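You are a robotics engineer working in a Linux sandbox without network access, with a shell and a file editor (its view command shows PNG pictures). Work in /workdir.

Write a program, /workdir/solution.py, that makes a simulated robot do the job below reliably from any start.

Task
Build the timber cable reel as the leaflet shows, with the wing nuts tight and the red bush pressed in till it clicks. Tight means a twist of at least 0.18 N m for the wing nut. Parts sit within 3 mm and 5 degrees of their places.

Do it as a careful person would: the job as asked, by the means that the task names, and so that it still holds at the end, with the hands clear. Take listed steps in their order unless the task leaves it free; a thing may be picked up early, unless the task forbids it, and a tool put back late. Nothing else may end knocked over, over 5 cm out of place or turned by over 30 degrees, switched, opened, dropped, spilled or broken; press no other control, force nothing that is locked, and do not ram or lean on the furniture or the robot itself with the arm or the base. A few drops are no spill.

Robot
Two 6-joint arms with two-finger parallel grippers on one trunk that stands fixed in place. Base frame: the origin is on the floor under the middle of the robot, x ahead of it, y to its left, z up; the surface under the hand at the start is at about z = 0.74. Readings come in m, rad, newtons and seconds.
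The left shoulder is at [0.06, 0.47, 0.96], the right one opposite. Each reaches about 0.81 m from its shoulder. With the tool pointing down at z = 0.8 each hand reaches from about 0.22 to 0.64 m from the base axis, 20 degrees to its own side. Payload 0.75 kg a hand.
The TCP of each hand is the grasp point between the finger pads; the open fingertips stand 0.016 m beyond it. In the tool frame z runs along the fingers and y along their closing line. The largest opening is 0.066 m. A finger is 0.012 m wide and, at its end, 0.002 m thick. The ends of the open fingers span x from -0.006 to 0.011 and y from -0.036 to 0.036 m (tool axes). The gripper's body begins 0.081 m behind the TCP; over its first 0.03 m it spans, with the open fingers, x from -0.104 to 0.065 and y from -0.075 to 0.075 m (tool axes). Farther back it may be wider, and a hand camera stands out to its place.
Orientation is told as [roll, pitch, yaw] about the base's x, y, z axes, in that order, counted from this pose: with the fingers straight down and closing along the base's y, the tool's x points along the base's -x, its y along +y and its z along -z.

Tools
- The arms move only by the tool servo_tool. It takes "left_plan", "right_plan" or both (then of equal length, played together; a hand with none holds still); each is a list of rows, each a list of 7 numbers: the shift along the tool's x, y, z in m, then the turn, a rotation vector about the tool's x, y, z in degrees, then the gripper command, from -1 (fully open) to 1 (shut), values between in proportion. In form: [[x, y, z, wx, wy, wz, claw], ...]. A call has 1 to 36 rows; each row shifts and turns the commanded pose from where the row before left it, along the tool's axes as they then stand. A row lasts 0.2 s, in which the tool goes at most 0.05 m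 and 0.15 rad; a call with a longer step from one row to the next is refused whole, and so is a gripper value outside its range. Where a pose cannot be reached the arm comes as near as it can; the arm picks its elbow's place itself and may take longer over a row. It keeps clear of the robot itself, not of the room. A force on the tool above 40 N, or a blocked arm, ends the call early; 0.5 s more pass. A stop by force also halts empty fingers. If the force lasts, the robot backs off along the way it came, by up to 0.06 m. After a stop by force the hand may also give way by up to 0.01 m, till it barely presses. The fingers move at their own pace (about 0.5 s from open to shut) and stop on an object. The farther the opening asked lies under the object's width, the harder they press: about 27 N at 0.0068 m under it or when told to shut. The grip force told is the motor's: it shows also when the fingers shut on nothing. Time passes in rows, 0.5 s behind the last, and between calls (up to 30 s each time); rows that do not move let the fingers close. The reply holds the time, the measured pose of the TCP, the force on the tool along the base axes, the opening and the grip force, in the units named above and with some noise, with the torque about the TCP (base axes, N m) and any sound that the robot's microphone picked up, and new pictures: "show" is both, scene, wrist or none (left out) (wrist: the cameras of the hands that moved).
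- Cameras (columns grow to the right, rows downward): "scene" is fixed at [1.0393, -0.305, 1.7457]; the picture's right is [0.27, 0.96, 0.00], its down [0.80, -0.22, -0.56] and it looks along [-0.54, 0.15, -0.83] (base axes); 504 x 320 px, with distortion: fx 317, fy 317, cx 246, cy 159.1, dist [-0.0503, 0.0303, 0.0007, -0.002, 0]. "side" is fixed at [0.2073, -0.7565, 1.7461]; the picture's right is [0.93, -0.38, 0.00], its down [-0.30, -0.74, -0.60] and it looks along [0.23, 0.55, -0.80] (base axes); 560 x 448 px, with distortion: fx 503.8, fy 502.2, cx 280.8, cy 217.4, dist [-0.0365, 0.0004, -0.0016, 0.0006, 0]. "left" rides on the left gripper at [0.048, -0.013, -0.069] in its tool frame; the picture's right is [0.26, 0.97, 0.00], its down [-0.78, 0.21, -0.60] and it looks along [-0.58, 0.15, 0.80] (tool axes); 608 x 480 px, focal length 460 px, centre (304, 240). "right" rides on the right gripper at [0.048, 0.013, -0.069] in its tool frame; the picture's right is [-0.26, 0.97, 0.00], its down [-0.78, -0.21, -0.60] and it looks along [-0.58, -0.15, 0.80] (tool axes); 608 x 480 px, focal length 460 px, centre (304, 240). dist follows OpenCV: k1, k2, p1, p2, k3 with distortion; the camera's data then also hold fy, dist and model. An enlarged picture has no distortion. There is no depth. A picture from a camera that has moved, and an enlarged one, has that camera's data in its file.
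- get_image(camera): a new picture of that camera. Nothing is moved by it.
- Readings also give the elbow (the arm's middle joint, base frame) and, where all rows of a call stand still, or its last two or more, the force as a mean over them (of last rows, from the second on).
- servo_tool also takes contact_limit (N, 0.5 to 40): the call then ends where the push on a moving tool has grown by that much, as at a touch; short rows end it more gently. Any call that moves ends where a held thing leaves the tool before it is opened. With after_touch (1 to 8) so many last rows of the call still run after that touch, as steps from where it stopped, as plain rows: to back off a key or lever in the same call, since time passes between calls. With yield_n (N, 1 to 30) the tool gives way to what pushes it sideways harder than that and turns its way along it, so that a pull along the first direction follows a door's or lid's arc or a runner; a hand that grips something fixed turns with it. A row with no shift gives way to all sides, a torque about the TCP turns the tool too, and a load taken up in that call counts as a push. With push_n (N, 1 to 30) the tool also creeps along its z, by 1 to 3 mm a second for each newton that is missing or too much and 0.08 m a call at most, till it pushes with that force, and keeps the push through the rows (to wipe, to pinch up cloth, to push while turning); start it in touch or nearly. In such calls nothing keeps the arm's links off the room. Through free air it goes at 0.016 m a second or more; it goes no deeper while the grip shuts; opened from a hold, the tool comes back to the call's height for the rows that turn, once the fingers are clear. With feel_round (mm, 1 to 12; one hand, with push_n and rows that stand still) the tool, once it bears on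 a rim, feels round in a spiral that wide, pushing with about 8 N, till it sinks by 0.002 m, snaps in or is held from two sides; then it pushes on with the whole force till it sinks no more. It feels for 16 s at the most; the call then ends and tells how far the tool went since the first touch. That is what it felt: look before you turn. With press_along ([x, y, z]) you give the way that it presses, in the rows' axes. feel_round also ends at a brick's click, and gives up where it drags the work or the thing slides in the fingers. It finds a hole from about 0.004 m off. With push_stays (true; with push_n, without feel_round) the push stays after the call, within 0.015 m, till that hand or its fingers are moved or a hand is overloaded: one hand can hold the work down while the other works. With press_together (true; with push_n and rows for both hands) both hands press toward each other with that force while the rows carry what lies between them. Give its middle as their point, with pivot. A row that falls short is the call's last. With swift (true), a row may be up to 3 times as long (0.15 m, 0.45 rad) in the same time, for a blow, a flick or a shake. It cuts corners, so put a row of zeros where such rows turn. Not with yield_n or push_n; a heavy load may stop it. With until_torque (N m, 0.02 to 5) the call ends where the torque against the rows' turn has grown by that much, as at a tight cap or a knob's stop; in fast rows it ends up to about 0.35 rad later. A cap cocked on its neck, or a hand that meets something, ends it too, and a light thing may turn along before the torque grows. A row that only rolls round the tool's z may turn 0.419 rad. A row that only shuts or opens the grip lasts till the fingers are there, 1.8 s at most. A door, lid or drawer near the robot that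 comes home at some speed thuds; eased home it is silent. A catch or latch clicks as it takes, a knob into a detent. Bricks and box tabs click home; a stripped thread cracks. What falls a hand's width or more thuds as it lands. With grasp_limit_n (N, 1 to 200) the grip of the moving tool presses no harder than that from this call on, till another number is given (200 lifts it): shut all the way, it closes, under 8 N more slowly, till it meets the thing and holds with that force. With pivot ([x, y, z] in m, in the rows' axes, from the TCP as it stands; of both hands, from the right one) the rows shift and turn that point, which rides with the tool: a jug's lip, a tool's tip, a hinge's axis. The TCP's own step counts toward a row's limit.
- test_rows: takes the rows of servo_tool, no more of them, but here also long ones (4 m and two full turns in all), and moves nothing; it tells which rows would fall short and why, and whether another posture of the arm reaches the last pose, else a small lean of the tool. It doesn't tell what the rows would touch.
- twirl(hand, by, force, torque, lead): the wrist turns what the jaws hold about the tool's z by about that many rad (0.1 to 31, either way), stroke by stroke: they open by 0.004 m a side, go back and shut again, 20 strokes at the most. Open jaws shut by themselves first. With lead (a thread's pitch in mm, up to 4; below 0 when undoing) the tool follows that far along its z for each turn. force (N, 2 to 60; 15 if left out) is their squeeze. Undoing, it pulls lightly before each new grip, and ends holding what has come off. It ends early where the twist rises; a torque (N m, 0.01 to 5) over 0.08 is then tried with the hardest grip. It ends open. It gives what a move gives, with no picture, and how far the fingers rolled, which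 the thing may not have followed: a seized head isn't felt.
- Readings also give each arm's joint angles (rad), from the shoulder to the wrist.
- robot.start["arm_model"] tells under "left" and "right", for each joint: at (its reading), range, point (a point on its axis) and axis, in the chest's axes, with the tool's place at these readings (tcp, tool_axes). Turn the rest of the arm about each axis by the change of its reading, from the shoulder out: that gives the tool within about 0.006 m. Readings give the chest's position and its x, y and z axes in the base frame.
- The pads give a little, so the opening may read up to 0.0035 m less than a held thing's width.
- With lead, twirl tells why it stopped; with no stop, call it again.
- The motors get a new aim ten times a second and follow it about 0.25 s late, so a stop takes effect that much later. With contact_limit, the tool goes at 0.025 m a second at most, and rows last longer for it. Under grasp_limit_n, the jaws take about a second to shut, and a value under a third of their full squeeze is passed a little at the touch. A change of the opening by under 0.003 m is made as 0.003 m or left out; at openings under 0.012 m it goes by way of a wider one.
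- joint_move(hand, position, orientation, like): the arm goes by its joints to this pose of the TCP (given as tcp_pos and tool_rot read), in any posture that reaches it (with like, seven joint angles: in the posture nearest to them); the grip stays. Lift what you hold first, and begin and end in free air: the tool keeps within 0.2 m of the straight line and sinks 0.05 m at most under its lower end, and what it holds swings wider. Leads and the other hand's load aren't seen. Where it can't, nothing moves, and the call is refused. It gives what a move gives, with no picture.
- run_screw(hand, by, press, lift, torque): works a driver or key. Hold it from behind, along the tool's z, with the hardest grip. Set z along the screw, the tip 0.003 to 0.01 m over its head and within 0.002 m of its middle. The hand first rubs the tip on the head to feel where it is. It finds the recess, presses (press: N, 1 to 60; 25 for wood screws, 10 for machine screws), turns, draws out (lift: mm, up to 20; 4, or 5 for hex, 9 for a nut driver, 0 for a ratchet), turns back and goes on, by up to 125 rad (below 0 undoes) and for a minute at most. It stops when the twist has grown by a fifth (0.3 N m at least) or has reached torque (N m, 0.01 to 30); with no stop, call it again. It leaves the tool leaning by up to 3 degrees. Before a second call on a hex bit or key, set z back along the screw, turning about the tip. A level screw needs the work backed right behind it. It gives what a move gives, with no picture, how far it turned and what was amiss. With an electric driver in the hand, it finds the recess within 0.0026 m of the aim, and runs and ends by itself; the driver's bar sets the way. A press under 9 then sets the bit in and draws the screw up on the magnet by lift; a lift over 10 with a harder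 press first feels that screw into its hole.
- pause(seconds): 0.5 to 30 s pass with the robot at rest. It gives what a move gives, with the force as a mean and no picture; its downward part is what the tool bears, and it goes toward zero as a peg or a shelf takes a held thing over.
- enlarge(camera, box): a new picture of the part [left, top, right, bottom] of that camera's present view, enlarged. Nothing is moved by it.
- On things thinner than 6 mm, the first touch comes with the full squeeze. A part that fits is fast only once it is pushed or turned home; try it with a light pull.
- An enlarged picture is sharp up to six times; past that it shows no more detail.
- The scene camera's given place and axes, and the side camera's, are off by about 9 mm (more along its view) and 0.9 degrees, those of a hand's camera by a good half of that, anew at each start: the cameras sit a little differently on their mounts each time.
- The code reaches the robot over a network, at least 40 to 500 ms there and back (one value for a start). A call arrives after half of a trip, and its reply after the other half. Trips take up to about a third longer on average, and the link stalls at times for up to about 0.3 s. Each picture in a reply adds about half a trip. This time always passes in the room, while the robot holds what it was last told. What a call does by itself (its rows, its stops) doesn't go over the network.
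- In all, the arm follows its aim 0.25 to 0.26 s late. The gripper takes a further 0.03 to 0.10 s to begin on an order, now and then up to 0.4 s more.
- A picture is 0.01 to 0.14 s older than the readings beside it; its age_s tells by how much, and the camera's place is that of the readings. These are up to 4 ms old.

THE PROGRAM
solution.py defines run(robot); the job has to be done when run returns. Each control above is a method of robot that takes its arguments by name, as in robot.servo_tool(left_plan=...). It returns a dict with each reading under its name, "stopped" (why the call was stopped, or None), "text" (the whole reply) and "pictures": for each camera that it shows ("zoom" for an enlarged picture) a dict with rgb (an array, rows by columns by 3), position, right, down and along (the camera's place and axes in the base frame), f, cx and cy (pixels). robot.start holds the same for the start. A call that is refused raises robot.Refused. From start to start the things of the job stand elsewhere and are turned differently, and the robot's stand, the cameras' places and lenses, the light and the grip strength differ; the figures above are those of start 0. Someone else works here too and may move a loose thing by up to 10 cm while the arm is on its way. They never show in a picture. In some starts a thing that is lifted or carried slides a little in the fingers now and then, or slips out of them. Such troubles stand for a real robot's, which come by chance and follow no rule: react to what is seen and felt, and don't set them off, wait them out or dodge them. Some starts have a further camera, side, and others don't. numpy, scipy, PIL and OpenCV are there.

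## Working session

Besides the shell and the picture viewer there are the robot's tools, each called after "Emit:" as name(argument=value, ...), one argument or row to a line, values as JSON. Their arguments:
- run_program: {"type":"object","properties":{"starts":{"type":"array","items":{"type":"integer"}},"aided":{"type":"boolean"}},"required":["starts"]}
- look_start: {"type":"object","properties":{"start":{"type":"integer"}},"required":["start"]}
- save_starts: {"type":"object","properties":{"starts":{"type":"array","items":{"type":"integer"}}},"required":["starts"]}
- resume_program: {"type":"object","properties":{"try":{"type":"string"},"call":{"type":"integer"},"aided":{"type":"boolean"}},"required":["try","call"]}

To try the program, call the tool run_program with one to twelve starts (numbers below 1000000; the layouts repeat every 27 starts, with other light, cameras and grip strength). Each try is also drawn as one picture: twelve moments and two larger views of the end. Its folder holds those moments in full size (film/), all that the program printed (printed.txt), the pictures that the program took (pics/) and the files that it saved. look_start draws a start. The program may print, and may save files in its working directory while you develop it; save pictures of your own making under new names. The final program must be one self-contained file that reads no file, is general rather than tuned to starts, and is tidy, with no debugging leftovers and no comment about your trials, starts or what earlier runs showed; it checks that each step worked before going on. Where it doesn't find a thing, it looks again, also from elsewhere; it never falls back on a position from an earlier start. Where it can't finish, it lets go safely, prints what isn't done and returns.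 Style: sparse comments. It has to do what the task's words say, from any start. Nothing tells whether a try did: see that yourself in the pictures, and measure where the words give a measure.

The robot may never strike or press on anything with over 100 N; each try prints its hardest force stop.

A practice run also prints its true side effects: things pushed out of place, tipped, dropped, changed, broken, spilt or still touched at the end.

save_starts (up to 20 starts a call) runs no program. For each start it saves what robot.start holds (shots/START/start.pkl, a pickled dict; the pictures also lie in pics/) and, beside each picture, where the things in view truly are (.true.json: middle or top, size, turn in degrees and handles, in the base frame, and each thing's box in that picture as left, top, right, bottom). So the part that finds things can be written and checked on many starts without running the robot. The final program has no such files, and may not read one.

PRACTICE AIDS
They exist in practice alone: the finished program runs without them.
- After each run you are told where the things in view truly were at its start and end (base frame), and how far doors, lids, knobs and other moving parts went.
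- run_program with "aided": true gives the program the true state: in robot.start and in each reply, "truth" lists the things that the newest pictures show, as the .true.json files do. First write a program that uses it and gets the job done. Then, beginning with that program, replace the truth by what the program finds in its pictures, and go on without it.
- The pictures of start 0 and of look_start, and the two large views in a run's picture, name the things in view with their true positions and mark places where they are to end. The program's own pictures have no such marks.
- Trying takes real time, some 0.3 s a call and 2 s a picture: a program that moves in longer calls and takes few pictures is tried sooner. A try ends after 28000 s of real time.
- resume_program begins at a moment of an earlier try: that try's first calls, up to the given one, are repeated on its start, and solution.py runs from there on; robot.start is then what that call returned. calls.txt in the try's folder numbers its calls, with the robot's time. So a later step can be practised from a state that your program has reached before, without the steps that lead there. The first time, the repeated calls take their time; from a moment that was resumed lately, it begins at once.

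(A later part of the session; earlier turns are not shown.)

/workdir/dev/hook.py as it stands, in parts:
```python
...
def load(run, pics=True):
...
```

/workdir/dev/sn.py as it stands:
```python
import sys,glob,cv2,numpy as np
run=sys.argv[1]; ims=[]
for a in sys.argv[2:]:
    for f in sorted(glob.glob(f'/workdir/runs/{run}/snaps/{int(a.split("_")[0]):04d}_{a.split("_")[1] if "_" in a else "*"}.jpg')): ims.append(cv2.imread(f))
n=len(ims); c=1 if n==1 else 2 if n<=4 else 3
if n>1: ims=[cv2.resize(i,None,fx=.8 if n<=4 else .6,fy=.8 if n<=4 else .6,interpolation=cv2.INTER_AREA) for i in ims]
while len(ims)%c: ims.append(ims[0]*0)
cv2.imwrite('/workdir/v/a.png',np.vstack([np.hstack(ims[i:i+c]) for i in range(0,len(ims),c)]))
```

```bash
cd /workdir; for s in 0 22 25; do echo "== $s"; grep -n -A14 "fetch upper" runs/013_start$s/dbg.txt | cut -c1-170 | head -32; done; cat dev/hook.py dev/show.py dev/lib.py; ls runs/013_start22 runs/013_start22/ck
```

```text
== 0
303:385 799 fetch upper flange 0.01
304-385 799 pick right upper flange [ 572.2 -483.4  740. ] tilt 0 q [-0.   0.8  1.3  0.   1.  -0.1]
305-386 805   see upper flange 0.67 185 [ 0.4 -0.8 -0.3 -0.6 -3.5 36.2]
306-389 809   settle 2 [ 0.5 -0.4  1.4  1.  -2.8 -5.7] -1.4
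307-391 811   settle 1 [-0.4 -0.4  0.1  0.4  4.3 -1. ] -0.1
308-392 812   grip 39.2 26.6 [ 0.4  0.4 -0.1 -0.4 -4.3  1. ]
309-394 818   held [0.7, 0.7] 116 [  0.1  -0.    0.1  -3.1 -10.2 -15. ]
310-395 823   reel 1.0 132 [  1.4  -0.8  -0.4   1.3 -11.9   0. ]
311-395 823   aside 0.64 367 [-1.1  0.2 -0.7  0.  -8.9 36.4]
312-397 825   settle 1 [-0.6  0.4 -0.   3.6  5.3  3. ] 2.2
313-400 828   dip 8.0 1.9
314-401 830   insert True [  4.5   2.8  26.   22.2 -29.3 -11.4]
315-403 832   held [0.74, 0.74] 115 [ 0.3  0.1 -1.1 14.2 23.9 -0. ]
316-404 834   reel 0.94 133 [  3.    2.5   0.    0.3 -12.7  14.8]
317-404 834   aside 0.62 363 [ -0.8   1.    2.4   2.4 -14.4  27.6]
--
366:473 921 fetch upper flange 0.01
367-473 921 pick right upper flange [ 485.8 -475.6  740. ] tilt 0 q [-0.   0.6  1.8  0.   0.8 -0. ]
368-474 922   see upper flange 0.72 166 [ 0.1  1.6 -0.4 -1.2 -3.8 -4.8]
369-476 925   settle 1 [-0.  -1.1  1.1 -3.2  3.2  1.7] -1.0
370-477 926   settle 0 [ 0.  -0.3  0.9 -0.4  0.2 -2.5] -0.9
371-478 927   grip 39.2 26.4 [-0.   0.3 -0.9  0.4 -0.2  2.5]
372-480 933   held [0.74, 0.73] 119 [-0.2 -0.   3.1 -0.  -2.7 -2. ]
373-481 938   reel 0.97 144 [ -0.4   1.3  -0.3   0.  -10.8   0. ]
374-481 938   aside 0.61 365 [-1.3  0.2 -0.9 -0.2 -8.1 39. ]
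375-483 940   settle 1 [-0.1  0.6 -0.   3.9  0.9 -0.9] 2.4
376-486 943   dip 8.0 4.2
377-486 943   insert False [ 0.1 -0.5 27.7 -5.8  1.7 -3.2]
378-488 945   held [0.74, 0.74] 119 [-0.5 -0.2  0.7 -6.  -3.3  0.5]
379-489 947   reel 1.0 128 [  1.    0.7   0.1   2.  -11.5  20.8]
380-489 947   aside 0.6 360 [ -0.1   1.7   1.8   5.  -12.7  39.8]
--
== 22
284:384 762 fetch upper flange 0.01
285-384 762 pick right upper flange [ 402.3 -494.8  740. ] tilt 0 q [-0.1  0.4  2.1  0.1  0.6  0.1]
286-385 768   see upper flange 0.95 208 [  0.6  -0.1  -1.4   1.7   2.7 -11.5]
287-389 772   settle 3 [ 0.6 -0.2 -0.6  0.8 -2.5  2.9] 0.6
288-391 774   settle 1 [ 0.1  0.7 -0.2  3.8  0.8 -0.4] 0.2
289-392 776   grip 39.8 32.9 [-0.1 -0.7  0.2 -3.8 -0.8  0.4]
290-394 781   held [0.88, 0.88] 132 [ -0.3  -0.    1.3   0.5 -12.7  -0.3]
291-395 786   reel 0.94 115 [-2.  -3.9  0.3 -5.8 -9.4  0.1]
292-395 786   aside 0.88 376 [-4.1 -3.1 -0.8 -6.9 -9.6 12.3]
293-396 787   settle 0 [ 0.4  0.1 -0.   3.1  5.7 -0.5] 0.3
294-397 788   dip 0.0 -5.3
295-398 790   insert True [-0.7 -0.2  2.3 -6.4  5.9 -0.3]
296-401 794   see upper flange 0.46 203 [-1.7 -1.2  3.9  3.7 -8.9 14.2]
297-401 794 TROUBLE Lost('the upper flange was lost from sight')
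298-451 957 TROUBLE Trouble('a upper flange cannot be found')
== 25
392:544 988 fetch upper flange 0.0
393-544 988 pick right upper flange [ 456.1 -378.7  740. ] tilt 0 q [ 0.2  0.5  1.9  0.   0.8 -0.3]
394-545 992   see upper flange 0.7 160 [ 0.8  0.1 -0.4  0.1 -2.  51.4]
395-546 994   settle 0 [ 0.   0.1  0.7 -2.5  3.2  0.1] -0.7
396-547 995   settle 0 [ 0.2  0.2  0.8  2.  -0.9 -0. ] -0.8
397-548 996   grip 39.1 32.4 [-0.2 -0.1 -0.8 -2.   0.9  0. ]
398-550 1002   held [0.7, 0.7] 125 [-0.1  0.1  0.1 -1.6 -7.1  0. ]
399-551 1006   reel 0.99 117 [-0.1 -3.1  0.4 -2.4 -2.8  0. ]
400-551 1006   aside 0.58 388 [-1.  -2.3 -0.2 -3.6 -3.5  1.2]
401-554 1009   settle 2 [-0.4  0.4 -0.   0.6 12.3 -3.2] 1.1
402-557 1012   dip 8.0 3.1
403-557 1012   insert False [  1.5  -0.4  26.6  -1.3 -12.8 -12.8]
404-559 1015   held [0.69, 0.69] 125 [ 0.2 -0.1 -0.8 -4.5  7.1 -0.2]
405-560 1016   reel 0.97 111 [-0.3 -2.6 -0.5 -0.7 -2.8  4.1]
406-560 1016   aside 0.57 382 [-0.9 -1.5  1.3 -0.1 -5.1  2.8]
--
455:630 1100 fetch upper flange 0.0
456-630 1100 pick right upper flange [ 431.6 -402.5  740. ] tilt 0 q [ 0.2  0.5  2.   0.   0.7 -0.1]
457-631 1102   see upper flange 0.64 156 [-0.4  0.1 -0.7 -0.1 -1.   2.4]
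458-633 1104   settle 1 [ 0.1  0.  -0.2 -1.9 -2.4  1.4] 0.2
459-635 1106   settle 1 [ 0.4  0.6  1.6 -0.1  6.3 -1. ] -1.5
460-636 1107   grip 39.1 32.8 [-0.4 -0.6 -1.5  0.1 -6.3  1. ]
461-638 1113   held [0.67, 0.67] 126 [-0.5  0.1  0.1  3.  -6.1  0.3]
462-639 1117   reel 0.99 118 [-0.1 -2.5 -0.3 -0.5 -3.2  0. ]
463-639 1117   aside 0.57 388 [-0.9 -1.7 -1.1 -1.5 -1.4 13.9]
464-640 1119   settle 0 [-0.2  0.4 -0.  -4.8  3.8 -2.5] 1.1
465-643 1122   dip 8.0 4.1
466-643 1122   insert False [ 0.6 -0.6 27.6  1.1 -3.8  2.6]
467-645 1124   held [0.68, 0.68] 126 [-0.1 -0.   0.2 -1.1 -0.3 -0.1]
468-646 1125   reel 0.97 100 [ 0.3 -2.7 -0.  -0.8 -4.3  0. ]
469-646 1125   aside 0.56 382 [-0.2 -1.5  1.7 -0.3 -6.7 -1.4]
--
import pickle, time
class Logged:
    """Wraps the robot and logs every call."""
    def __init__(s, robot, n0=0):
        s._r=robot; s.start=robot.start; s.Refused=robot.Refused; s.n=n0; s._f=open('log.pkl','wb'); s.t0=time.time(); s.npic=0
        s._dump('start',{},robot.start)
    def _dump(s,name,k,r):
        s.last=r; s.clock=r.get('clock',getattr(s,'clock',0))
        q={a:b for a,b in r.items() if a!='pictures'}
        q['pictures']={c:{a:b for a,b in p.items() if a!='rgb'} for c,p in r.get('pictures',{}).items()}
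        for c in q['pictures']: q['pictures'][c]['sum']=int(r['pictures'][c]['rgb'][::7,::7].sum()); s.npic+=1
        pickle.dump((s.n,name,k,q),s._f); s._f.flush()
    def __getattr__(s,name):
        f=getattr(s._r,name)
        def g(**k):
            r=f(**k); s.n+=1; s._dump(name,k,r); return r
        return g
def load(run, pics=True):
    import glob, cv2, os, json, numpy as np
    d=run if '/' in run else '/workdir/runs/'+run
    L=[]
    with open(d+'/log.pkl','rb') as f:
        while True:
            try: L.append(pickle.load(f))
            except EOFError: break
    files={}
    for j in sorted(glob.glob(d+'/pics/*.json'),key=lambda x:int(os.path.basename(x).split('_')[0])):
        if j.endswith('true.json'): continue
        files.setdefault(os.path.basename(j).split('_')[1][:-5],[]).append((j[:-5]+'.png',json.load(open(j))))
    for n,name,k,r in L:
        for c,p in r['pictures'].items():
            fl=files.get(c,[])
            for i,(fn,js) in enumerate(fl):
                if np.allclose(js['position'],p['position'],atol=1e-6) and abs(js['cx']-p['cx'])<.06 and abs(js.get('age_s',0)-p.get('age_s',0))<1e-6:
                    p['file']=fn; del fl[:i+1]; break
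    return L
def pic(p):
    import cv2
    q=dict(p); q['rgb']=cv2.imread(p['file'])[...,::-1].copy(); return q
from lib import *
def canvas(v,scale=2,gamma=1):
    i=v.rgb[...,::-1]
    if gamma!=1: i=(255*(i/255.)**gamma).astype(np.uint8)
    return cv2.resize(np.ascontiguousarray(i),None,fx=scale,fy=scale,interpolation=cv2.INTER_CUBIC)
def dots(img,v,P,scale=2,col=(0,0,255),r=1):
    for u in v.project(P):
        if np.all(np.abs(u)<3000): cv2.circle(img,tuple(int(x) for x in np.round(((u+.5)*scale-.5)*16)),int(16*r),col,-1,cv2.LINE_AA,4)
    return img
def over(v,items,scale=2,gamma=1,others=(),r=1):
    img=canvas(v,scale,gamma)
    for k,(s,T) in enumerate(items): dots(img,v,put(T,v.edges(s,T,others)[0]),scale,[(0,0,255),(0,255,0),(255,0,0),(255,0,255)][k%4],r)
    return img
def crop(img,v,P,half,scale):
    u=((v.project(np.array(P))+.5)*scale).astype(int); h=int(half*scale)
    img=cv2.copyMakeBorder(img,h,h,h,h,cv2.BORDER_CONSTANT); u=np.clip(u,0,[img.shape[1]-2*h,img.shape[0]-2*h])
    return img[u[1]:u[1]+2*h,u[0]:u[0]+2*h].copy()
def grid(ims,cols,out='/workdir/v/a.png'):
    ims=list(ims)
    while len(ims)%cols: ims.append(ims[0]*0)
    cv2.imwrite(out,np.vstack([np.hstack(ims[i:i+cols]) for i in range(0,len(ims),cols)]))
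def truth(r):
    T={}
    for t in r['truth']: T.setdefault(t['name'],[]).append(t)
    return T
def rectify(v,O,U,V,ur,vr,ppm,gamma=1,step=10):
    """plane through O, axes U (right), V (up); ranges in mm"""
    us=np.arange(ur[0],ur[1],1/ppm); vs=np.arange(vr[1],vr[0],-1/ppm)
    P=O+us[None,:,None]*U*MM+vs[:,None,None]*V*MM
    uv=v.project(P).astype(np.float32); i=cv2.remap(canvas(v,1,gamma),uv[...,0],uv[...,1],cv2.INTER_CUBIC)
    o=i.copy()
    if step:
      for a in np.arange(np.ceil(ur[0]/step)*step,ur[1],step):
        x=int(round((a-ur[0])*ppm)); cv2.line(o,(x,0),(x,len(vs)),(0,255,0) if a else (0,0,255),1); cv2.putText(i,'%d'%a,(x+1,10),0,.33,(0,255,255),1);cv2.putText(o,'%d'%a,(x+1,10),0,.33,(0,255,255),1)
      for a in np.arange(np.ceil(vr[0]/step)*step,vr[1],step):
        y=int(round((vr[1]-a)*ppm)); cv2.line(o,(0,y),(len(us),y),(0,255,0) if a else (0,0,255),1); cv2.putText(i,'%d'%a,(0,y-1),0,.33,(0,255,255),1);cv2.putText(o,'%d'%a,(0,y-1),0,.33,(0,255,255),1)
    return cv2.addWeighted(i,.65,o,.35,0)
import glob
_src=''.join(open(f).read()+'\n' for f in sorted(glob.glob('/workdir/src/[a-w]_*.py')))
open('/tmp/_lib_src.py','w').write(_src)
exec(compile(_src,'/tmp/_lib_src.py','exec'))
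from hook import load,pic
import pickle,sys
np.set_printoptions(precision=2,suppress=True,linewidth=170)
class Fake:
    def __init__(s,start): s.start=start
def log(*a): pass
def snap(*a,**k): pass
runs/013_start22:
calls.txt
ck
dbg.txt
film
film.png
log.pkl
pics
printed.txt
snaps
snaps.pkl
solution.py

runs/013_start22/ck:
0040_0.7279_0.0453.pkl
0050_0.5886_0.3219.pkl
0069_0.6433_0.3289.pkl
0089_0.5876_-0.4815.pkl
0109_0.6344_0.2547.pkl
0128_0.5816_-0.4784.pkl
0143_0.6671_0.2577.pkl
0162_0.6150_-0.4669.pkl
0184_0.7144_0.3192.pkl
0204_0.5774_-0.4766.pkl
0222_0.7159_0.3400.pkl
0241_0.5995_-0.4891.pkl
0266_0.6468_0.3998.pkl
0286_0.5886_-0.4790.pkl
0307_0.6222_0.4003.pkl
0325_0.5991_-0.4837.pkl
0346_0.5675_0.3350.pkl
0367_0.5778_-0.4755.pkl
0384_0.5650_0.3088.pkl
0453_0.7375_0.1047.pkl
0497_0.7369_0.1066.pkl
0541_0.7375_0.1058.pkl
0585_0.7361_0.1047.pkl
```

View /workdir/start0/pics/000_side.png

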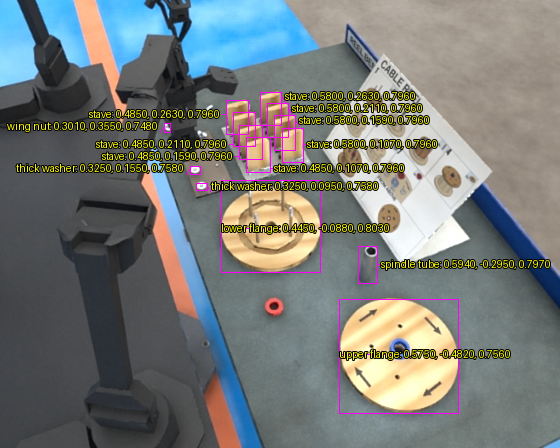

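```bash
cd /workdir; python3 dev/sn.py 013_start22 385_see 394_held 395_aside 401_see; grep -n "===" runs/013_start22/dbg.txt | tail -12; tail -5 runs/013_start22/printed.txt
```

```text
187:241 514 === step 5 cpu 42 pics 66
202:266 552 === step 6 cpu 43 pics 69
214:286 586 === step 6 cpu 44 pics 71
229:307 620 === step 7 cpu 44 pics 74
241:325 652 === step 7 cpu 45 pics 76
256:346 694 === step 8 cpu 46 pics 79
268:367 729 === step 8 cpu 47 pics 81
283:384 762 === step 9 cpu 47 pics 84
299:453 960 === step 9 cpu 55 pics 126
301:497 1077 === step 9 cpu 61 pics 162
303:541 1194 === step 9 cpu 67 pics 198
305:585 1311 === step 9 cpu 72 pics 234
a upper flange cannot be found
a upper flange cannot be found
a upper flange cannot be found
a upper flange cannot be found
built 9 calls 627 pics 270 cpu 78 clock 1425.2
```

View /workdir/v/a.png

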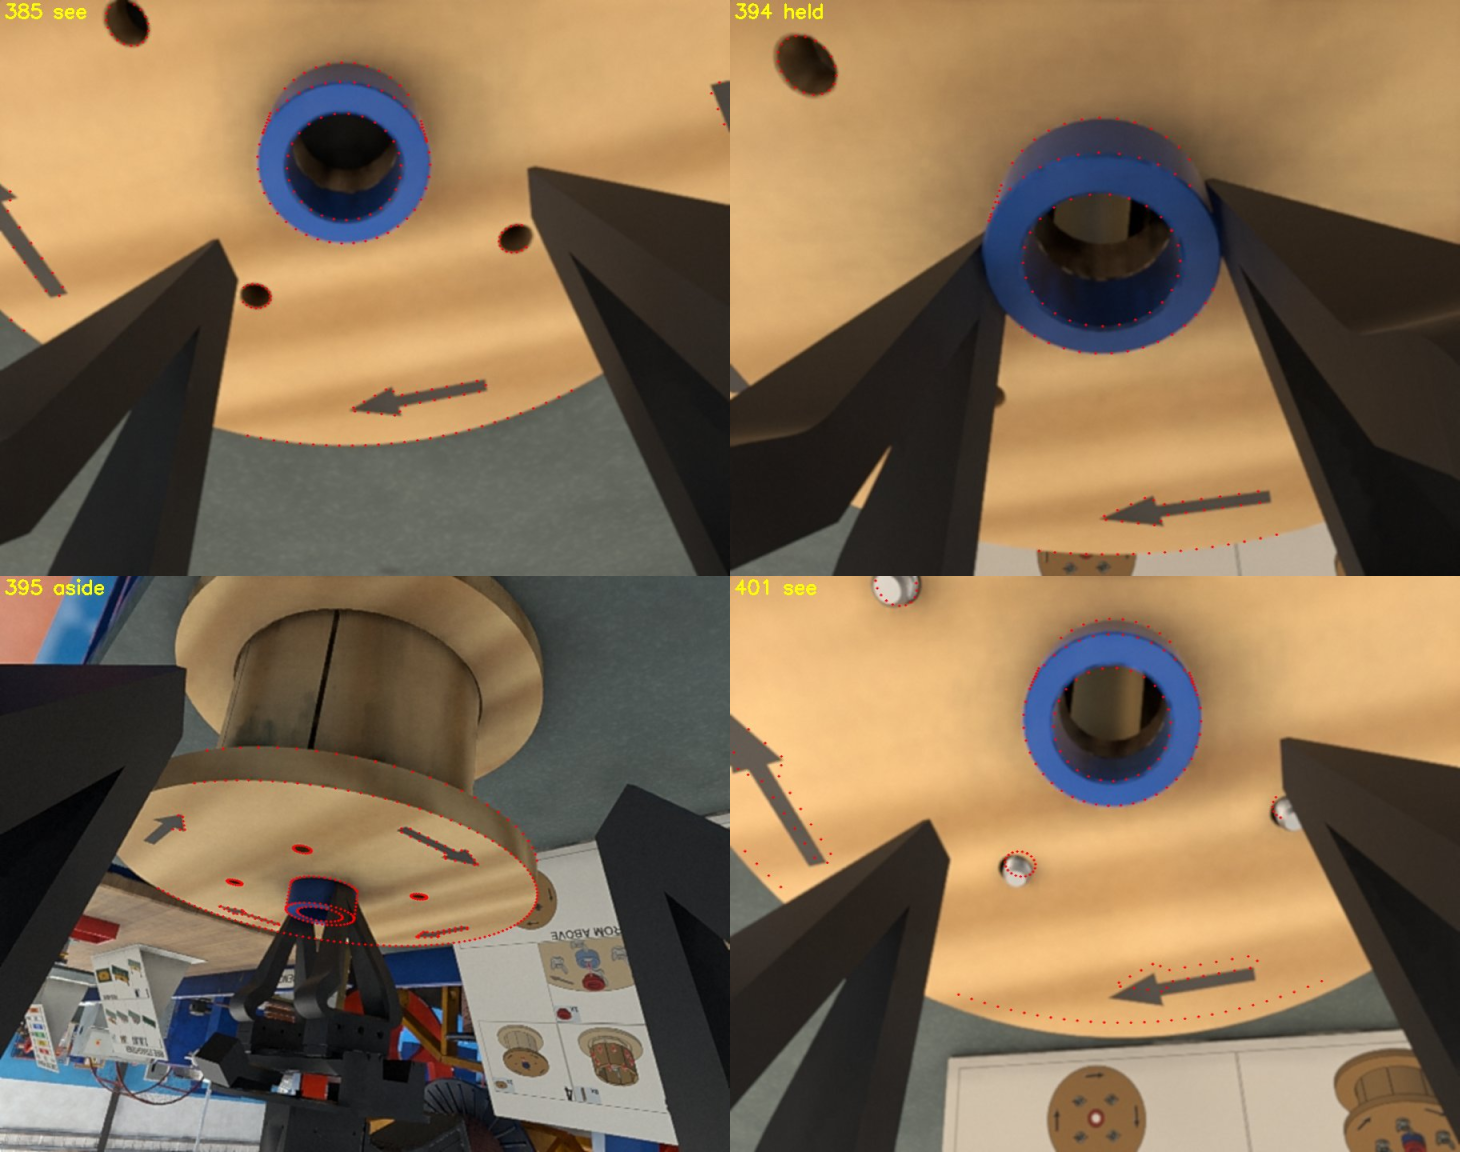

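```bash
cd /workdir; sed -n 60,135p runs/013_start22/dbg.txt | cut -c1-150; python3 dev/sn.py 013_start22 395_reel $(grep " left \[" runs/013_start22/dbg.txt | awk '{print $1"_reel"}' | sed -n '1p;2p;5p;8p;9p')
```

```text
62 203   reel 0.84 216 [-0.1  0.1 -0.5  1.6  1.1  0.6]
64 206   settle 1 [ 0.7  0.2  0.  -4.5  2.3  0.1] 1.0
65 207   dip 0.0 -0.1
66 208   insert True [ 0.4 -1.1  0.2 -2.3 -2.3  5.9]
69 212   see tube 0.89 125 [-0.  -0.4 -1.1  0.4  1.3 -0. ]
69 212   reel 0.89 308 [-0.2 -0.2 -0.3  1.6  2.2 -0.3]
69 212   left [ 0.2 -0.4  0.1 -1.2 -0.9  0.3]
69 212 === step 1 cpu 36 pics 44
69 212 fetch stave inf
69 212 shift stave [('right', np.float64(4.01)), ('left', np.float64(1.46))]
69 212 pick left stave [489.8 101.7 746. ] tilt 0 q [-0.7  0.9  0.9 -0.1  1.4 -0.7]
71 220   see stave 0.93 51 [-1.3 -1.1 -3.7 -6.2 -0.7  3.8]
74 224   settle 2 [-0.1 -0.7 -1.5 -0.7  4.3 -3.5] 1.5
77 226   settle 2 [ 0.5  0.3 -0.3  4.6  0.3 -4.2] 0.3
78 228   grip 15.3 33.2 [-0.5 -0.2  0.3 -4.6 -0.3  4.2]
79 229 set left [332.   2. 740.] q [-1.   0.8  1.1 -0.1  1.3  2.3]
81 237   held [0.34, 0.74] 38 [-4.   0.  11.8 -1.1 15.3  5.9]
83 239   settle 1 [-0.4 -0.4  2.3 -0.3 -3.9  1.9] -2.3
87 243   touch 11.0 [-0.1  1.7 -7.4 13.4 11.   5.7]
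89 246 === step 1 cpu 37 pics 46
89 246 fetch stave 0.4
89 246 pick right stave [331.2   4.5 740. ] tilt 15 q [ 1.2  0.8  1.1 -0.2  1.2 -1.6]
91 257   see stave 0.92 127 [  4.2  -2.8   2.   -0.6  -0.4 -16.2]
95 261   settle 3 [-0.2 -0.7 -1.6 -7.6 -4.7 -3.5] 1.6
97 263   settle 1 [ 0.   0.6  1.8 -0.5 -5.8 -4.3] -1.7
98 264   grip 15.3 32.9 [-0.  -0.6 -1.7  0.5  5.8  4.3]
101 275   held [0.69, 0.68] 93 [ 0.5 -0.8  0.3 14.1 -4.6 -6.4]
101 275   reel 0.9 81 [-0.4 -0.2 -0.5  1.4  1.5 -0.8]
104 278   settle 2 [ -0.2   0.5   0.  -11.8  -2.9   1.9] 2.3
105 279   dip 0.0 -1.1
106 280   insert True [-1.3  0.4  0.3  0.7  3.2 -3. ]
109 284   see stave 0.7 128 [  0.2  -3.1  -6.4 -12.1   5.7 -11.3]
109 284   reel 0.93 145 [-0.3  0.  -0.1  2.2  3.2  3.1]
109 284   left [  0.2  -1.8  -2.3 -14.3   2.5 -14.4]
109 284 === step 2 cpu 38 pics 49
109 284 fetch stave inf
109 284 shift stave [('right', inf), ('left', np.float64(1.47))]
109 284 pick left stave [485.1 156.1 746. ] tilt 0 q [-0.6  0.7  1.2 -0.1  1.3 -0.6]
111 291   see stave 0.74 35 [ 1.8 -3.4 -0.9  3.3 -0.1 19.3]
115 295   settle 3 [-1.4  0.3 -1.2 -0.8  8.4  4.6] 1.3
117 296   settle 1 [-0.5  0.7 -0.2  2.2  7.5 -4.9] 0.2
118 298   grip 15.3 33.0 [ 0.5 -0.7  0.2 -2.2 -7.5  4.9]
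119 299 set left [332.   4. 740.] q [-1.   0.8  1.1 -0.1  1.3  2.3]
121 307   held [0.37, 0.49] 26 [ 1.4 -0.4 11.7  2.5 17.1  6.7]
122 308   settle 0 [-1.7 -0.4  0.8  2.5 -1.7 -8.6] -0.8
126 312   touch 11.0 [ 0.9 -0.3 -7.2  4.7  4.3  7.1]
128 315 === step 2 cpu 38 pics 51
128 315 fetch stave 1.21
128 315 pick right stave [332.7   4.  740. ] tilt 15 q [ 1.   0.9  0.9  0.3  1.4 -1.9]
130 326   see stave 0.76 112 [-1.  -1.3  1.5  1.6 -4.6 -3.3]
132 328   settle 1 [ 0.1 -0.7  1.2 -3.4  3.6  1.1] -1.2
133 329   settle 0 [ 0.1  0.9  0.4  0.5 -3.3 -4.7] -0.4
134 330   grip 15.1 32.3 [-0.1 -0.9 -0.4 -0.5  3.3  4.7]
137 340   held [0.84, 0.84] 62 [ 0.7 -0.2 -0.5  8.8 14.8 12.2]
137 340   reel 0.92 106 [ 0.6 -0.4 -0.6  0.4  0.6 -0.9]
138 341   settle 0 [ 0.3  0.5  0.   4.2 -2.3  2.1] 7.1
139 342   dip 0.0 -0.1
140 343   insert True [ 1.1  0.8  0.4  3.3 -3.9 -2.5]
143 348   see stave 0.78 88 [-0.7  0.5  1.2  1.7  5.8  2. ]
143 348   reel 0.91 112 [-0.   0.4 -0.6  1.7  0.7  1.2]
143 348   left [ 0.1  0.2  1.1 -0.   5.1  0.7]
143 348 === step 3 cpu 39 pics 54
143 348 fetch stave inf
143 348 shift stave [('right', inf), ('left', np.float64(1.99))]
143 348 pick left stave [583.  100.6 746. ] tilt 30 q [-0.7  0.9  1.   0.4  0.9 -0.9]
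145 355   see stave 0.94 52 [ 5.3  0.2 -2.8 -0.3  3.7 26.7]
148 358   settle 2 [ 0.1 -0.7 -0.1 -0.  -7.9 -1.6] 0.1
153 362   settle 4 [ 1.2 -0.8  0.9 -6.5 -8.3  2.4] -0.9
154 364   grip 15.1 33.1 [-1.1  0.8 -0.9  6.5  8.3 -2.4]
155 365 set left [332.   2. 740.] q [-0.8  0.9  1.1 -0.6  1.4  1.9]
156 371   held [0.1, 0.3] 20 [ 3.3  0.1 -8.6  0.6  5.  -2.4]
157 373   settle 0 [ 0.9  0.9  1.9 -4.   4.4  5.3] -1.9
160 375   touch 7.0 [ 0.4  0.  -2.2 -4.9  9.4  6.5]
162 378 === step 3 cpu 40 pics 56
162 378 fetch stave 0.66
162 378 pick right stave [331.9   1.8 740. ] tilt 15 q [ 1.1  0.6  1.4 -0.1  0.9 -2.4]
```

View /workdir/v/a.png

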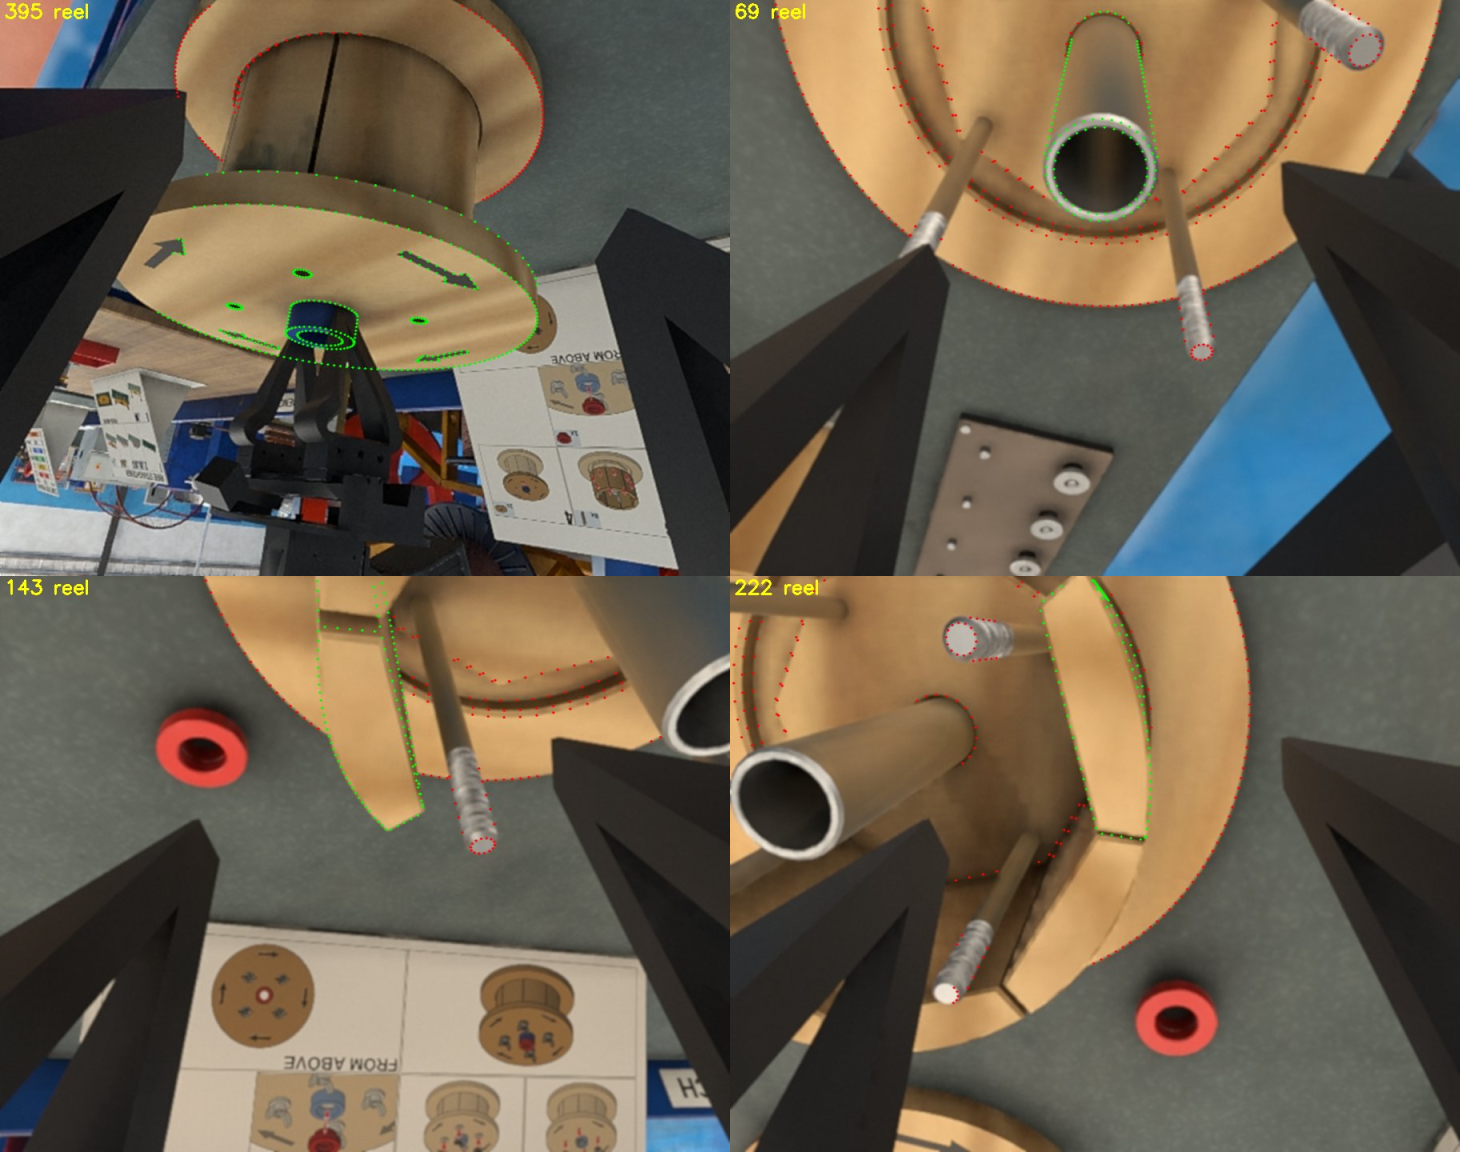

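```bash
cd /workdir; sed -n 187,284p runs/013_start22/dbg.txt | grep -v settle | cut -c1-130; ls runs/013_start22/snaps | tail -32 | tr '\n' ' '
```

```text
241 514 === step 5 cpu 42 pics 66
241 514 fetch stave 0.44
241 514 pick right stave [331.5   0.2 740. ] tilt 15 q [ 1.2  0.8  1.2 -0.2  1.2 -1.6]
243 526   see stave 0.94 88 [  8.8  -3.8   2.5  -0.1   1.7 -15.4]
250 533   grip 15.1 32.8 [ 0.5 -0.8 -1.4  5.  -1.  -2.6]
252 538   held [0.76, 0.47] 92 [-0.6 -0.4  0.7 -1.6  0.5  8. ]
252 538   reel 0.87 75 [ 0.3  0.2 -0.4  0.2  0.6 -2.1]
262 547   dip 8.0 -4.2
263 548   insert True [ 0.3 -0.4  0.2 -3.5 -4.3  5.6]
266 552   see stave 0.81 128 [-0.1  0.5 -1.6  1.1  2.9  4.2]
266 552   reel 0.93 152 [0.1 0.7 0.  0.3 1.5 4.1]
266 552   left [ 0.2 -0.5 -0.4  0.7  1.3  0.1]
266 552 === step 6 cpu 43 pics 69
266 552 fetch stave inf
266 552 shift stave [('left', np.float64(1.47))]
266 552 pick left stave [491.5 261.2 746. ] tilt 0 q [-0.4  0.6  1.5 -0.1  1.1 -0.4]
268 561   see stave 0.93 37 [-0.4 -3.3 -6.  -2.4  0.1 15.3]
275 568   grip 15.3 33.1 [-0.6 -0.  -2.2 -3.1 -0.7  4.8]
276 570 set left [332.   4. 740.] q [-1.   0.8  1.1 -0.1  1.3  2.3]
278 578   held [0.34, 0.75] 48 [-3.4 -0.1 11.9 -0.2 16.3  8.9]
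284 584   touch 11.0 [ 0.8 -0.1 -7.   9.4  4.6  7. ]
286 586 === step 6 cpu 44 pics 71
286 586 fetch stave 0.57
286 586 pick right stave [332.5   4.5 740. ] tilt 15 q [1.  0.9 0.9 0.3 1.4 1.2]
288 596   see stave 0.9 100 [  4.2  -2.2   2.8   2.8   1.3 -15.5]
298 606   grip 15.3 32.7 [ -1.3  -1.4   1.1 -12.4   3.    2.2]
300 612   held [0.79, 0.82] 64 [  0.6   0.3   0.8 -17.8   2.  -13.4]
300 612   reel 0.91 98 [ 0.4  0.1 -0.1 -0.2  0.5 -1.2]
303 615   dip 4.0 -3.9
304 616   insert True [-1.8 -0.4 -0.6 -1.6  5.4  8.6]
307 620   see stave 0.7 103 [ -1.2  -0.3  -0.2   7.1   1.6 -10. ]
307 620   reel 0.94 144 [-0.1  0.2 -0.3  1.2  1.   0.7]
307 620   left [ -1.1  -0.7   0.1   5.9   0.7 -10.7]
307 620 === step 7 cpu 44 pics 74
307 620 fetch stave inf
307 620 shift stave [('left', np.float64(1.61))]
307 620 pick left stave [582.7 204.3 746. ] tilt 15 q [-0.5  0.8  1.1  0.1  1.  -0.6]
309 628   see stave 0.9 51 [ 4.8  0.8 -3.  -2.3 -2.8 21.6]
314 633   grip 15.3 33.4 [ 0.2  1.2  0.6  2.9 -0.1  1.1]
315 635 set left [332.   4. 740.] q [-1.   1.   0.8 -0.2  1.6  2.4]
317 643   held [0.09, 0.35] 30 [  -1.4   -0.1    6.5   -8.2 -176.5   -6.4]
323 649   touch 7.0 [ 1.2 -0.4  0.5 -1.7  6.   1.9]
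325 652 === step 7 cpu 45 pics 76
325 652 fetch stave 0.89
325 652 pick right stave [332.9   3.5 740. ] tilt 15 q [ 1.2  0.8  1.1 -0.2  1.2 -1.6]
327 663   see stave 0.93 106 [ 6.4 -2.4  2.   2.4  5.5 -8.1]
333 670   grip 15.3 33.0 [ 0.2 -0.1 -1.6 -2.8 -0.2 -6.3]
336 683   held [0.67, 0.73] 92 [ 0.  -0.6  0.3 -5.1  3.2 -3.4]
336 683   reel 0.93 60 [-0.2  0.1  0.4  0.4 -0.5 -1.7]
342 689   dip 0.0 -1.3
343 690   insert True [ 0.4 -0.4 -0.9  3.  -1.5  0.8]
346 694   see stave 0.86 120 [-0.1 -0.5 -3.3  0.   2.1 -2.6]
346 694   reel 0.92 123 [-0.2  0.1 -0.4  3.4  1.8  3.6]
346 694   left [ 0.5 -0.  -0.6 -3.4  0.3 -6.3]
346 694 === step 8 cpu 46 pics 79
346 694 fetch stave inf
346 694 shift stave [('left', np.float64(1.47))]
346 694 pick left stave [580.1 256.9 746. ] tilt 0 q [-0.4  0.9  0.9 -0.1  1.4 -0.4]
348 703   see stave 0.78 68 [ 6.3  1.3 -4.6  0.3  0.4 28.3]
356 711   grip 15.3 32.7 [ 0.9 -0.5  1.4  5.5  7.5  0.2]
357 713 set left [332.   4. 740.] q [-1.   0.8  1.2 -0.1  1.2  2.3]
359 720   held [0.39, 0.65] 31 [-1.5 -0.  12.3 -2.  -6.7 19.5]
365 726   touch 15.0 [-2.6  2.2 -7.8  6.9 10.7 -0.8]
367 729 === step 8 cpu 47 pics 81
367 729 fetch stave 0.58
367 729 pick right stave [328.8   6.6 740. ] tilt 15 q [1.  0.9 0.9 0.3 1.4 1.2]
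369 739   see stave 0.94 89 [ 6.8 -2.2  2.4  4.   0.9  5.9]
376 746   grip 15.3 32.9 [-0.4 -0.4 -1.9 -4.   7.6  1. ]
378 754   held [0.55, 0.56] 65 [ 0.5  0.1  1.2 -9.4 -3.5  3.3]
378 754   reel 0.79 74 [ 0.1 -0.   0.   0.4 -3.   6.7]
380 757   dip 0.0 1.3
381 758   insert True [ 1.  -0.1 -1.3 -0.1 -3.7 -1.7]
384 762   see stave 0.78 74 [ 0.2 -0.6  1.7  2.4  3.1 -0.6]
384 762   reel 0.87 118 [ 0.1 -0.   0.2  1.4 -0.3 -6.9]
384 762   left [ 0.6 -0.9  0.3  1.   3.4  6.4]
384 762 === step 9 cpu 47 pics 84
384 762 fetch upper flange 0.01
0234_held.jpg 0243_see.jpg 0252_held.jpg 0252_reel.jpg 0266_reel.jpg 0266_see.jpg 0268_see.jpg 0278_held.jpg 0288_see.jpg 0300_held.jpg 0300_reel.jpg 0307_reel.jpg 0307_see.jpg 0309_see.jpg 0317_held.jpg 0327_see.jpg 0336_held.jpg 0336_reel.jpg 0346_reel.jpg 0346_see.jpg 0348_see.jpg 0359_held.jpg 0369_see.jpg 0378_held.jpg 0378_reel.jpg 0384_reel.jpg 0384_see.jpg 0385_see.jpg 0394_held.jpg 0395_aside.jpg 0395_reel.jpg 0401_see.jpg 
```

```bash
cd /workdir; python3 dev/sn.py 013_start22 307_reel 346_reel 378_reel 384_reel 278_held 317_held
```

```text
(no output)
```

View /workdir/v/a.png

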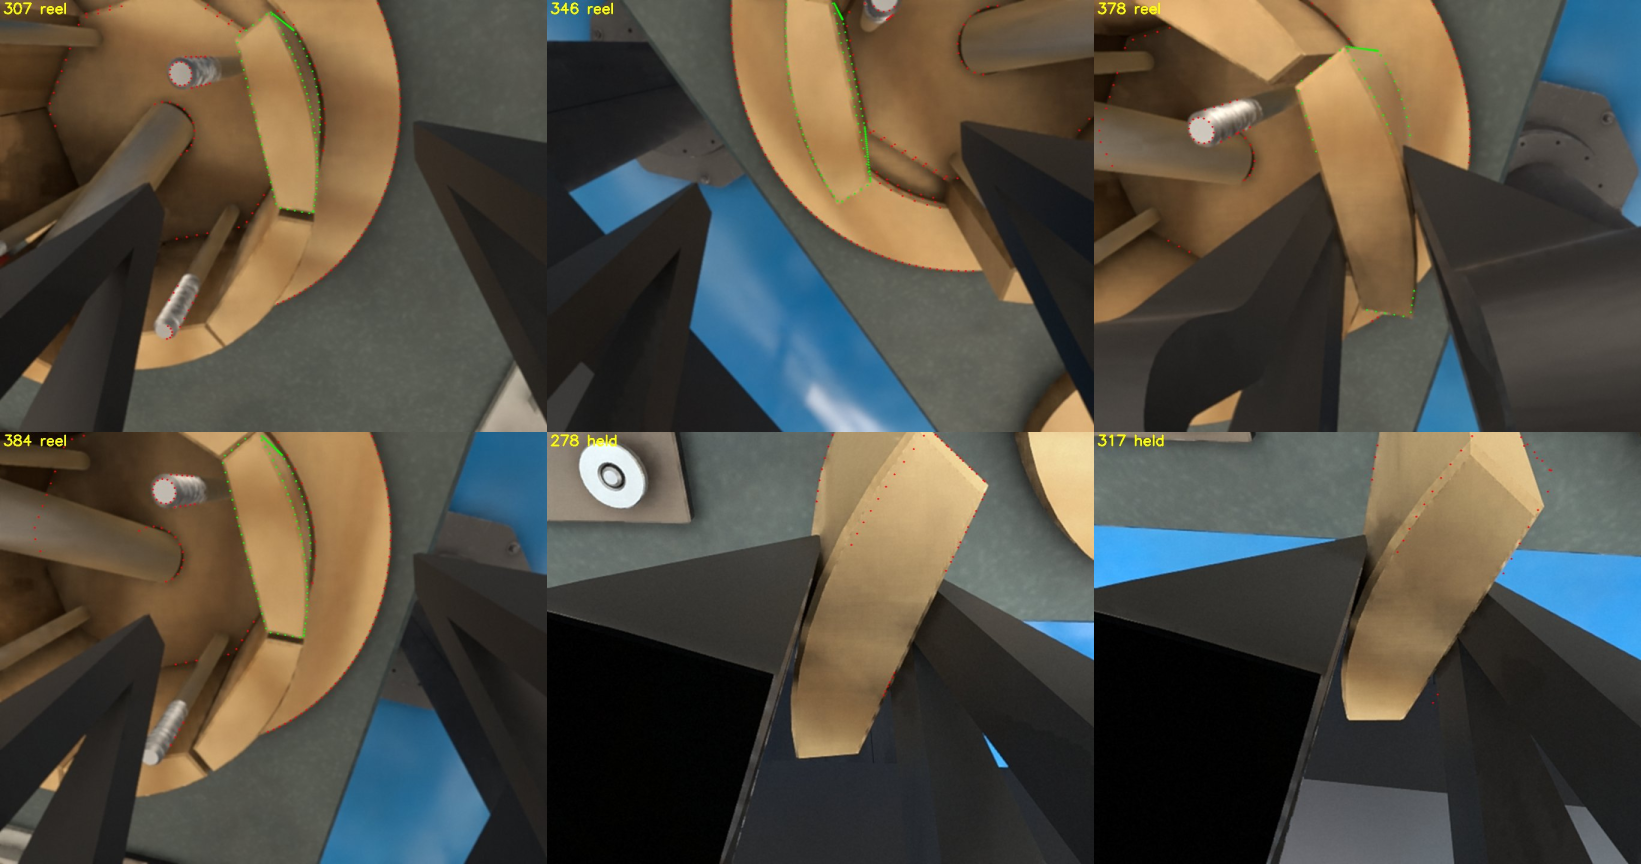

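```bash
cd /workdir/dev; cat > tt.py <<'E'
from lib import *
L=load(sys.argv[1]); names=sys.argv[2].split(','); lo,hi=int(sys.argv[3]),int(sys.argv[4])
for n,name,k,r in L:
    if lo<=n<=hi and r.get('truth') and r['pictures']:
        for t in r['truth']:
            if any(x in t['name'] for x in names): print(n,{a:b for a,b in t.items() if a not in('box','boxes','size','handles')})
E
python3 tt.py 013_start22 tube,flange 340 410 | cut -c1-220; cat ../runs/013_start22/calls.txt | sed -n 394,403p | cut -c1-200
```

```text
346 {'name': 'lower flange', 'centre': [0.393, -0.162, 0.803], 'yaw': 93.0, 'tilt': 0, 'foot_top_z': [0.74, 0.866]}
346 {'name': 'spindle tube', 'centre': [0.424, -0.173, 0.796], 'yaw': -38.0, 'tilt': 41, 'foot_top_z': [0.743, 0.85]}
346 {'name': 'upper flange', 'centre': [0.403, -0.486, 0.756], 'yaw': 87.0, 'tilt': 0, 'foot_top_z': [0.74, 0.772]}
348 {'name': 'lower flange', 'centre': [0.393, -0.162, 0.803], 'yaw': 93.0, 'tilt': 0, 'foot_top_z': [0.74, 0.866]}
348 {'name': 'spindle tube', 'centre': [0.424, -0.173, 0.796], 'yaw': -38.0, 'tilt': 41, 'foot_top_z': [0.743, 0.85]}
348 {'name': 'upper flange', 'centre': [0.403, -0.486, 0.756], 'yaw': 87.0, 'tilt': 0, 'foot_top_z': [0.74, 0.772]}
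359 {'name': 'lower flange', 'centre': [0.393, -0.162, 0.803], 'yaw': 93.0, 'tilt': 0, 'foot_top_z': [0.74, 0.866]}
359 {'name': 'spindle tube', 'centre': [0.424, -0.173, 0.796], 'yaw': -38.0, 'tilt': 41, 'foot_top_z': [0.743, 0.85]}
359 {'name': 'upper flange', 'centre': [0.403, -0.486, 0.756], 'yaw': 87.0, 'tilt': 0, 'foot_top_z': [0.74, 0.772]}
369 {'name': 'lower flange', 'centre': [0.393, -0.162, 0.803], 'yaw': 93.0, 'tilt': 0, 'foot_top_z': [0.74, 0.866]}
369 {'name': 'spindle tube', 'centre': [0.424, -0.173, 0.796], 'yaw': -38.0, 'tilt': 41, 'foot_top_z': [0.743, 0.85]}
369 {'name': 'upper flange', 'centre': [0.403, -0.486, 0.756], 'yaw': 87.0, 'tilt': 0, 'foot_top_z': [0.74, 0.772]}
378 {'name': 'lower flange', 'centre': [0.393, -0.162, 0.803], 'yaw': 93.0, 'tilt': 0, 'foot_top_z': [0.74, 0.866]}
378 {'name': 'spindle tube', 'centre': [0.424, -0.173, 0.796], 'yaw': -38.0, 'tilt': 41, 'foot_top_z': [0.743, 0.85]}
378 {'name': 'upper flange', 'centre': [0.403, -0.486, 0.756], 'yaw': 87.0, 'tilt': 0, 'foot_top_z': [0.74, 0.772]}
384 {'name': 'lower flange', 'centre': [0.393, -0.162, 0.803], 'yaw': 93.0, 'tilt': 0, 'foot_top_z': [0.74, 0.866]}
384 {'name': 'spindle tube', 'centre': [0.424, -0.173, 0.796], 'yaw': -38.0, 'tilt': 41, 'foot_top_z': [0.743, 0.85]}
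384 {'name': 'upper flange', 'centre': [0.403, -0.486, 0.756], 'yaw': 87.0, 'tilt': 0, 'foot_top_z': [0.74, 0.772]}
385 {'name': 'lower flange', 'centre': [0.393, -0.162, 0.803], 'yaw': 93.0, 'tilt': 0, 'foot_top_z': [0.74, 0.866]}
385 {'name': 'spindle tube', 'centre': [0.424, -0.173, 0.796], 'yaw': -38.0, 'tilt': 41, 'foot_top_z': [0.743, 0.85]}
385 {'name': 'upper flange', 'centre': [0.403, -0.486, 0.756], 'yaw': 87.0, 'tilt': 0, 'foot_top_z': [0.74, 0.772]}
394 {'name': 'lower flange', 'centre': [0.393, -0.162, 0.803], 'yaw': 93.0, 'tilt': 0, 'foot_top_z': [0.74, 0.866]}
394 {'name': 'spindle tube', 'centre': [0.424, -0.173, 0.796], 'yaw': -38.0, 'tilt': 41, 'foot_top_z': [0.743, 0.85]}
394 {'name': 'upper flange', 'centre': [0.392, -0.162, 0.889], 'yaw': 93.0, 'tilt': 1, 'foot_top_z': [0.87, 0.908]}
395 {'name': 'lower flange', 'centre': [0.393, -0.162, 0.803], 'yaw': 93.0, 'tilt': 0, 'foot_top_z': [0.74, 0.866]}
395 {'name': 'spindle tube', 'centre': [0.424, -0.173, 0.796], 'yaw': -38.0, 'tilt': 41, 'foot_top_z': [0.743, 0.85]}
395 {'name': 'upper flange', 'centre': [0.392, -0.163, 0.888], 'yaw': 93.0, 'tilt': 1, 'foot_top_z': [0.869, 0.907]}
401 {'name': 'lower flange', 'centre': [0.393, -0.163, 0.803], 'yaw': 93.0, 'tilt': 0, 'foot_top_z': [0.74, 0.866]}
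401 {'name': 'spindle tube', 'centre': [0.424, -0.174, 0.796], 'yaw': -39.0, 'tilt': 42, 'foot_top_z': [0.743, 0.849]}
401 {'name': 'upper flange', 'centre': [0.392, -0.163, 0.859], 'yaw': 93.0, 'tilt': 4, 'foot_top_z': [0.834, 0.884]}
407 {'name': 'lower flange', 'centre': [0.393, -0.163, 0.803], 'yaw': 93.0, 'tilt': 0, 'foot_top_z': [0.74, 0.866]}
407 {'name': 'spindle tube', 'centre': [0.424, -0.174, 0.796], 'yaw': -39.0, 'tilt': 42, 'foot_top_z': [0.743, 0.849]}
407 {'name': 'upper flange', 'centre': [0.392, -0.163, 0.859], 'yaw': 93.0, 'tilt': 4, 'foot_top_z': [0.834, 0.884]}
408 {'name': 'lower flange', 'centre': [0.393, -0.163, 0.803], 'yaw': 93.0, 'tilt': 0, 'foot_top_z': [0.74, 0.866]}
408 {'name': 'spindle tube', 'centre': [0.424, -0.174, 0.796], 'yaw': -39.0, 'tilt': 42, 'foot_top_z': [0.743, 0.849]}
408 {'name': 'upper flange', 'centre': [0.392, -0.163, 0.859], 'yaw': 93.0, 'tilt': 4, 'foot_top_z': [0.834, 0.884]}
409 {'name': 'lower flange', 'centre': [0.393, -0.163, 0.803], 'yaw': 93.0, 'tilt': 0, 'foot_top_z': [0.74, 0.866]}
409 {'name': 'spindle tube', 'centre': [0.424, -0.174, 0.796], 'yaw': -39.0, 'tilt': 42, 'foot_top_z': [0.743, 0.849]}
409 {'name': 'upper flange', 'centre': [0.392, -0.163, 0.859], 'yaw': 93.0, 'tilt': 4, 'foot_top_z': [0.834, 0.884]}
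410 {'name': 'lower flange', 'centre': [0.393, -0.163, 0.803], 'yaw': 93.0, 'tilt': 0, 'foot_top_z': [0.74, 0.866]}
410 {'name': 'spindle tube', 'centre': [0.424, -0.174, 0.796], 'yaw': -39.0, 'tilt': 42, 'foot_top_z': [0.743, 0.849]}
410 {'name': 'upper flange', 'centre': [0.392, -0.163, 0.859], 'yaw': 93.0, 'tilt': 4, 'foot_top_z': [0.834, 0.884]}
394 781.3 s servo_tool
395 785.8 s servo_tool
396 787.2 s servo_tool
397 788.1 s servo_tool
398 790.0 s servo_tool
399 791.2 s servo_tool
400 792.7 s servo_tool
401 794.1 s servo_tool
402 795.6 s servo_tool
403 797.0 s servo_tool
```

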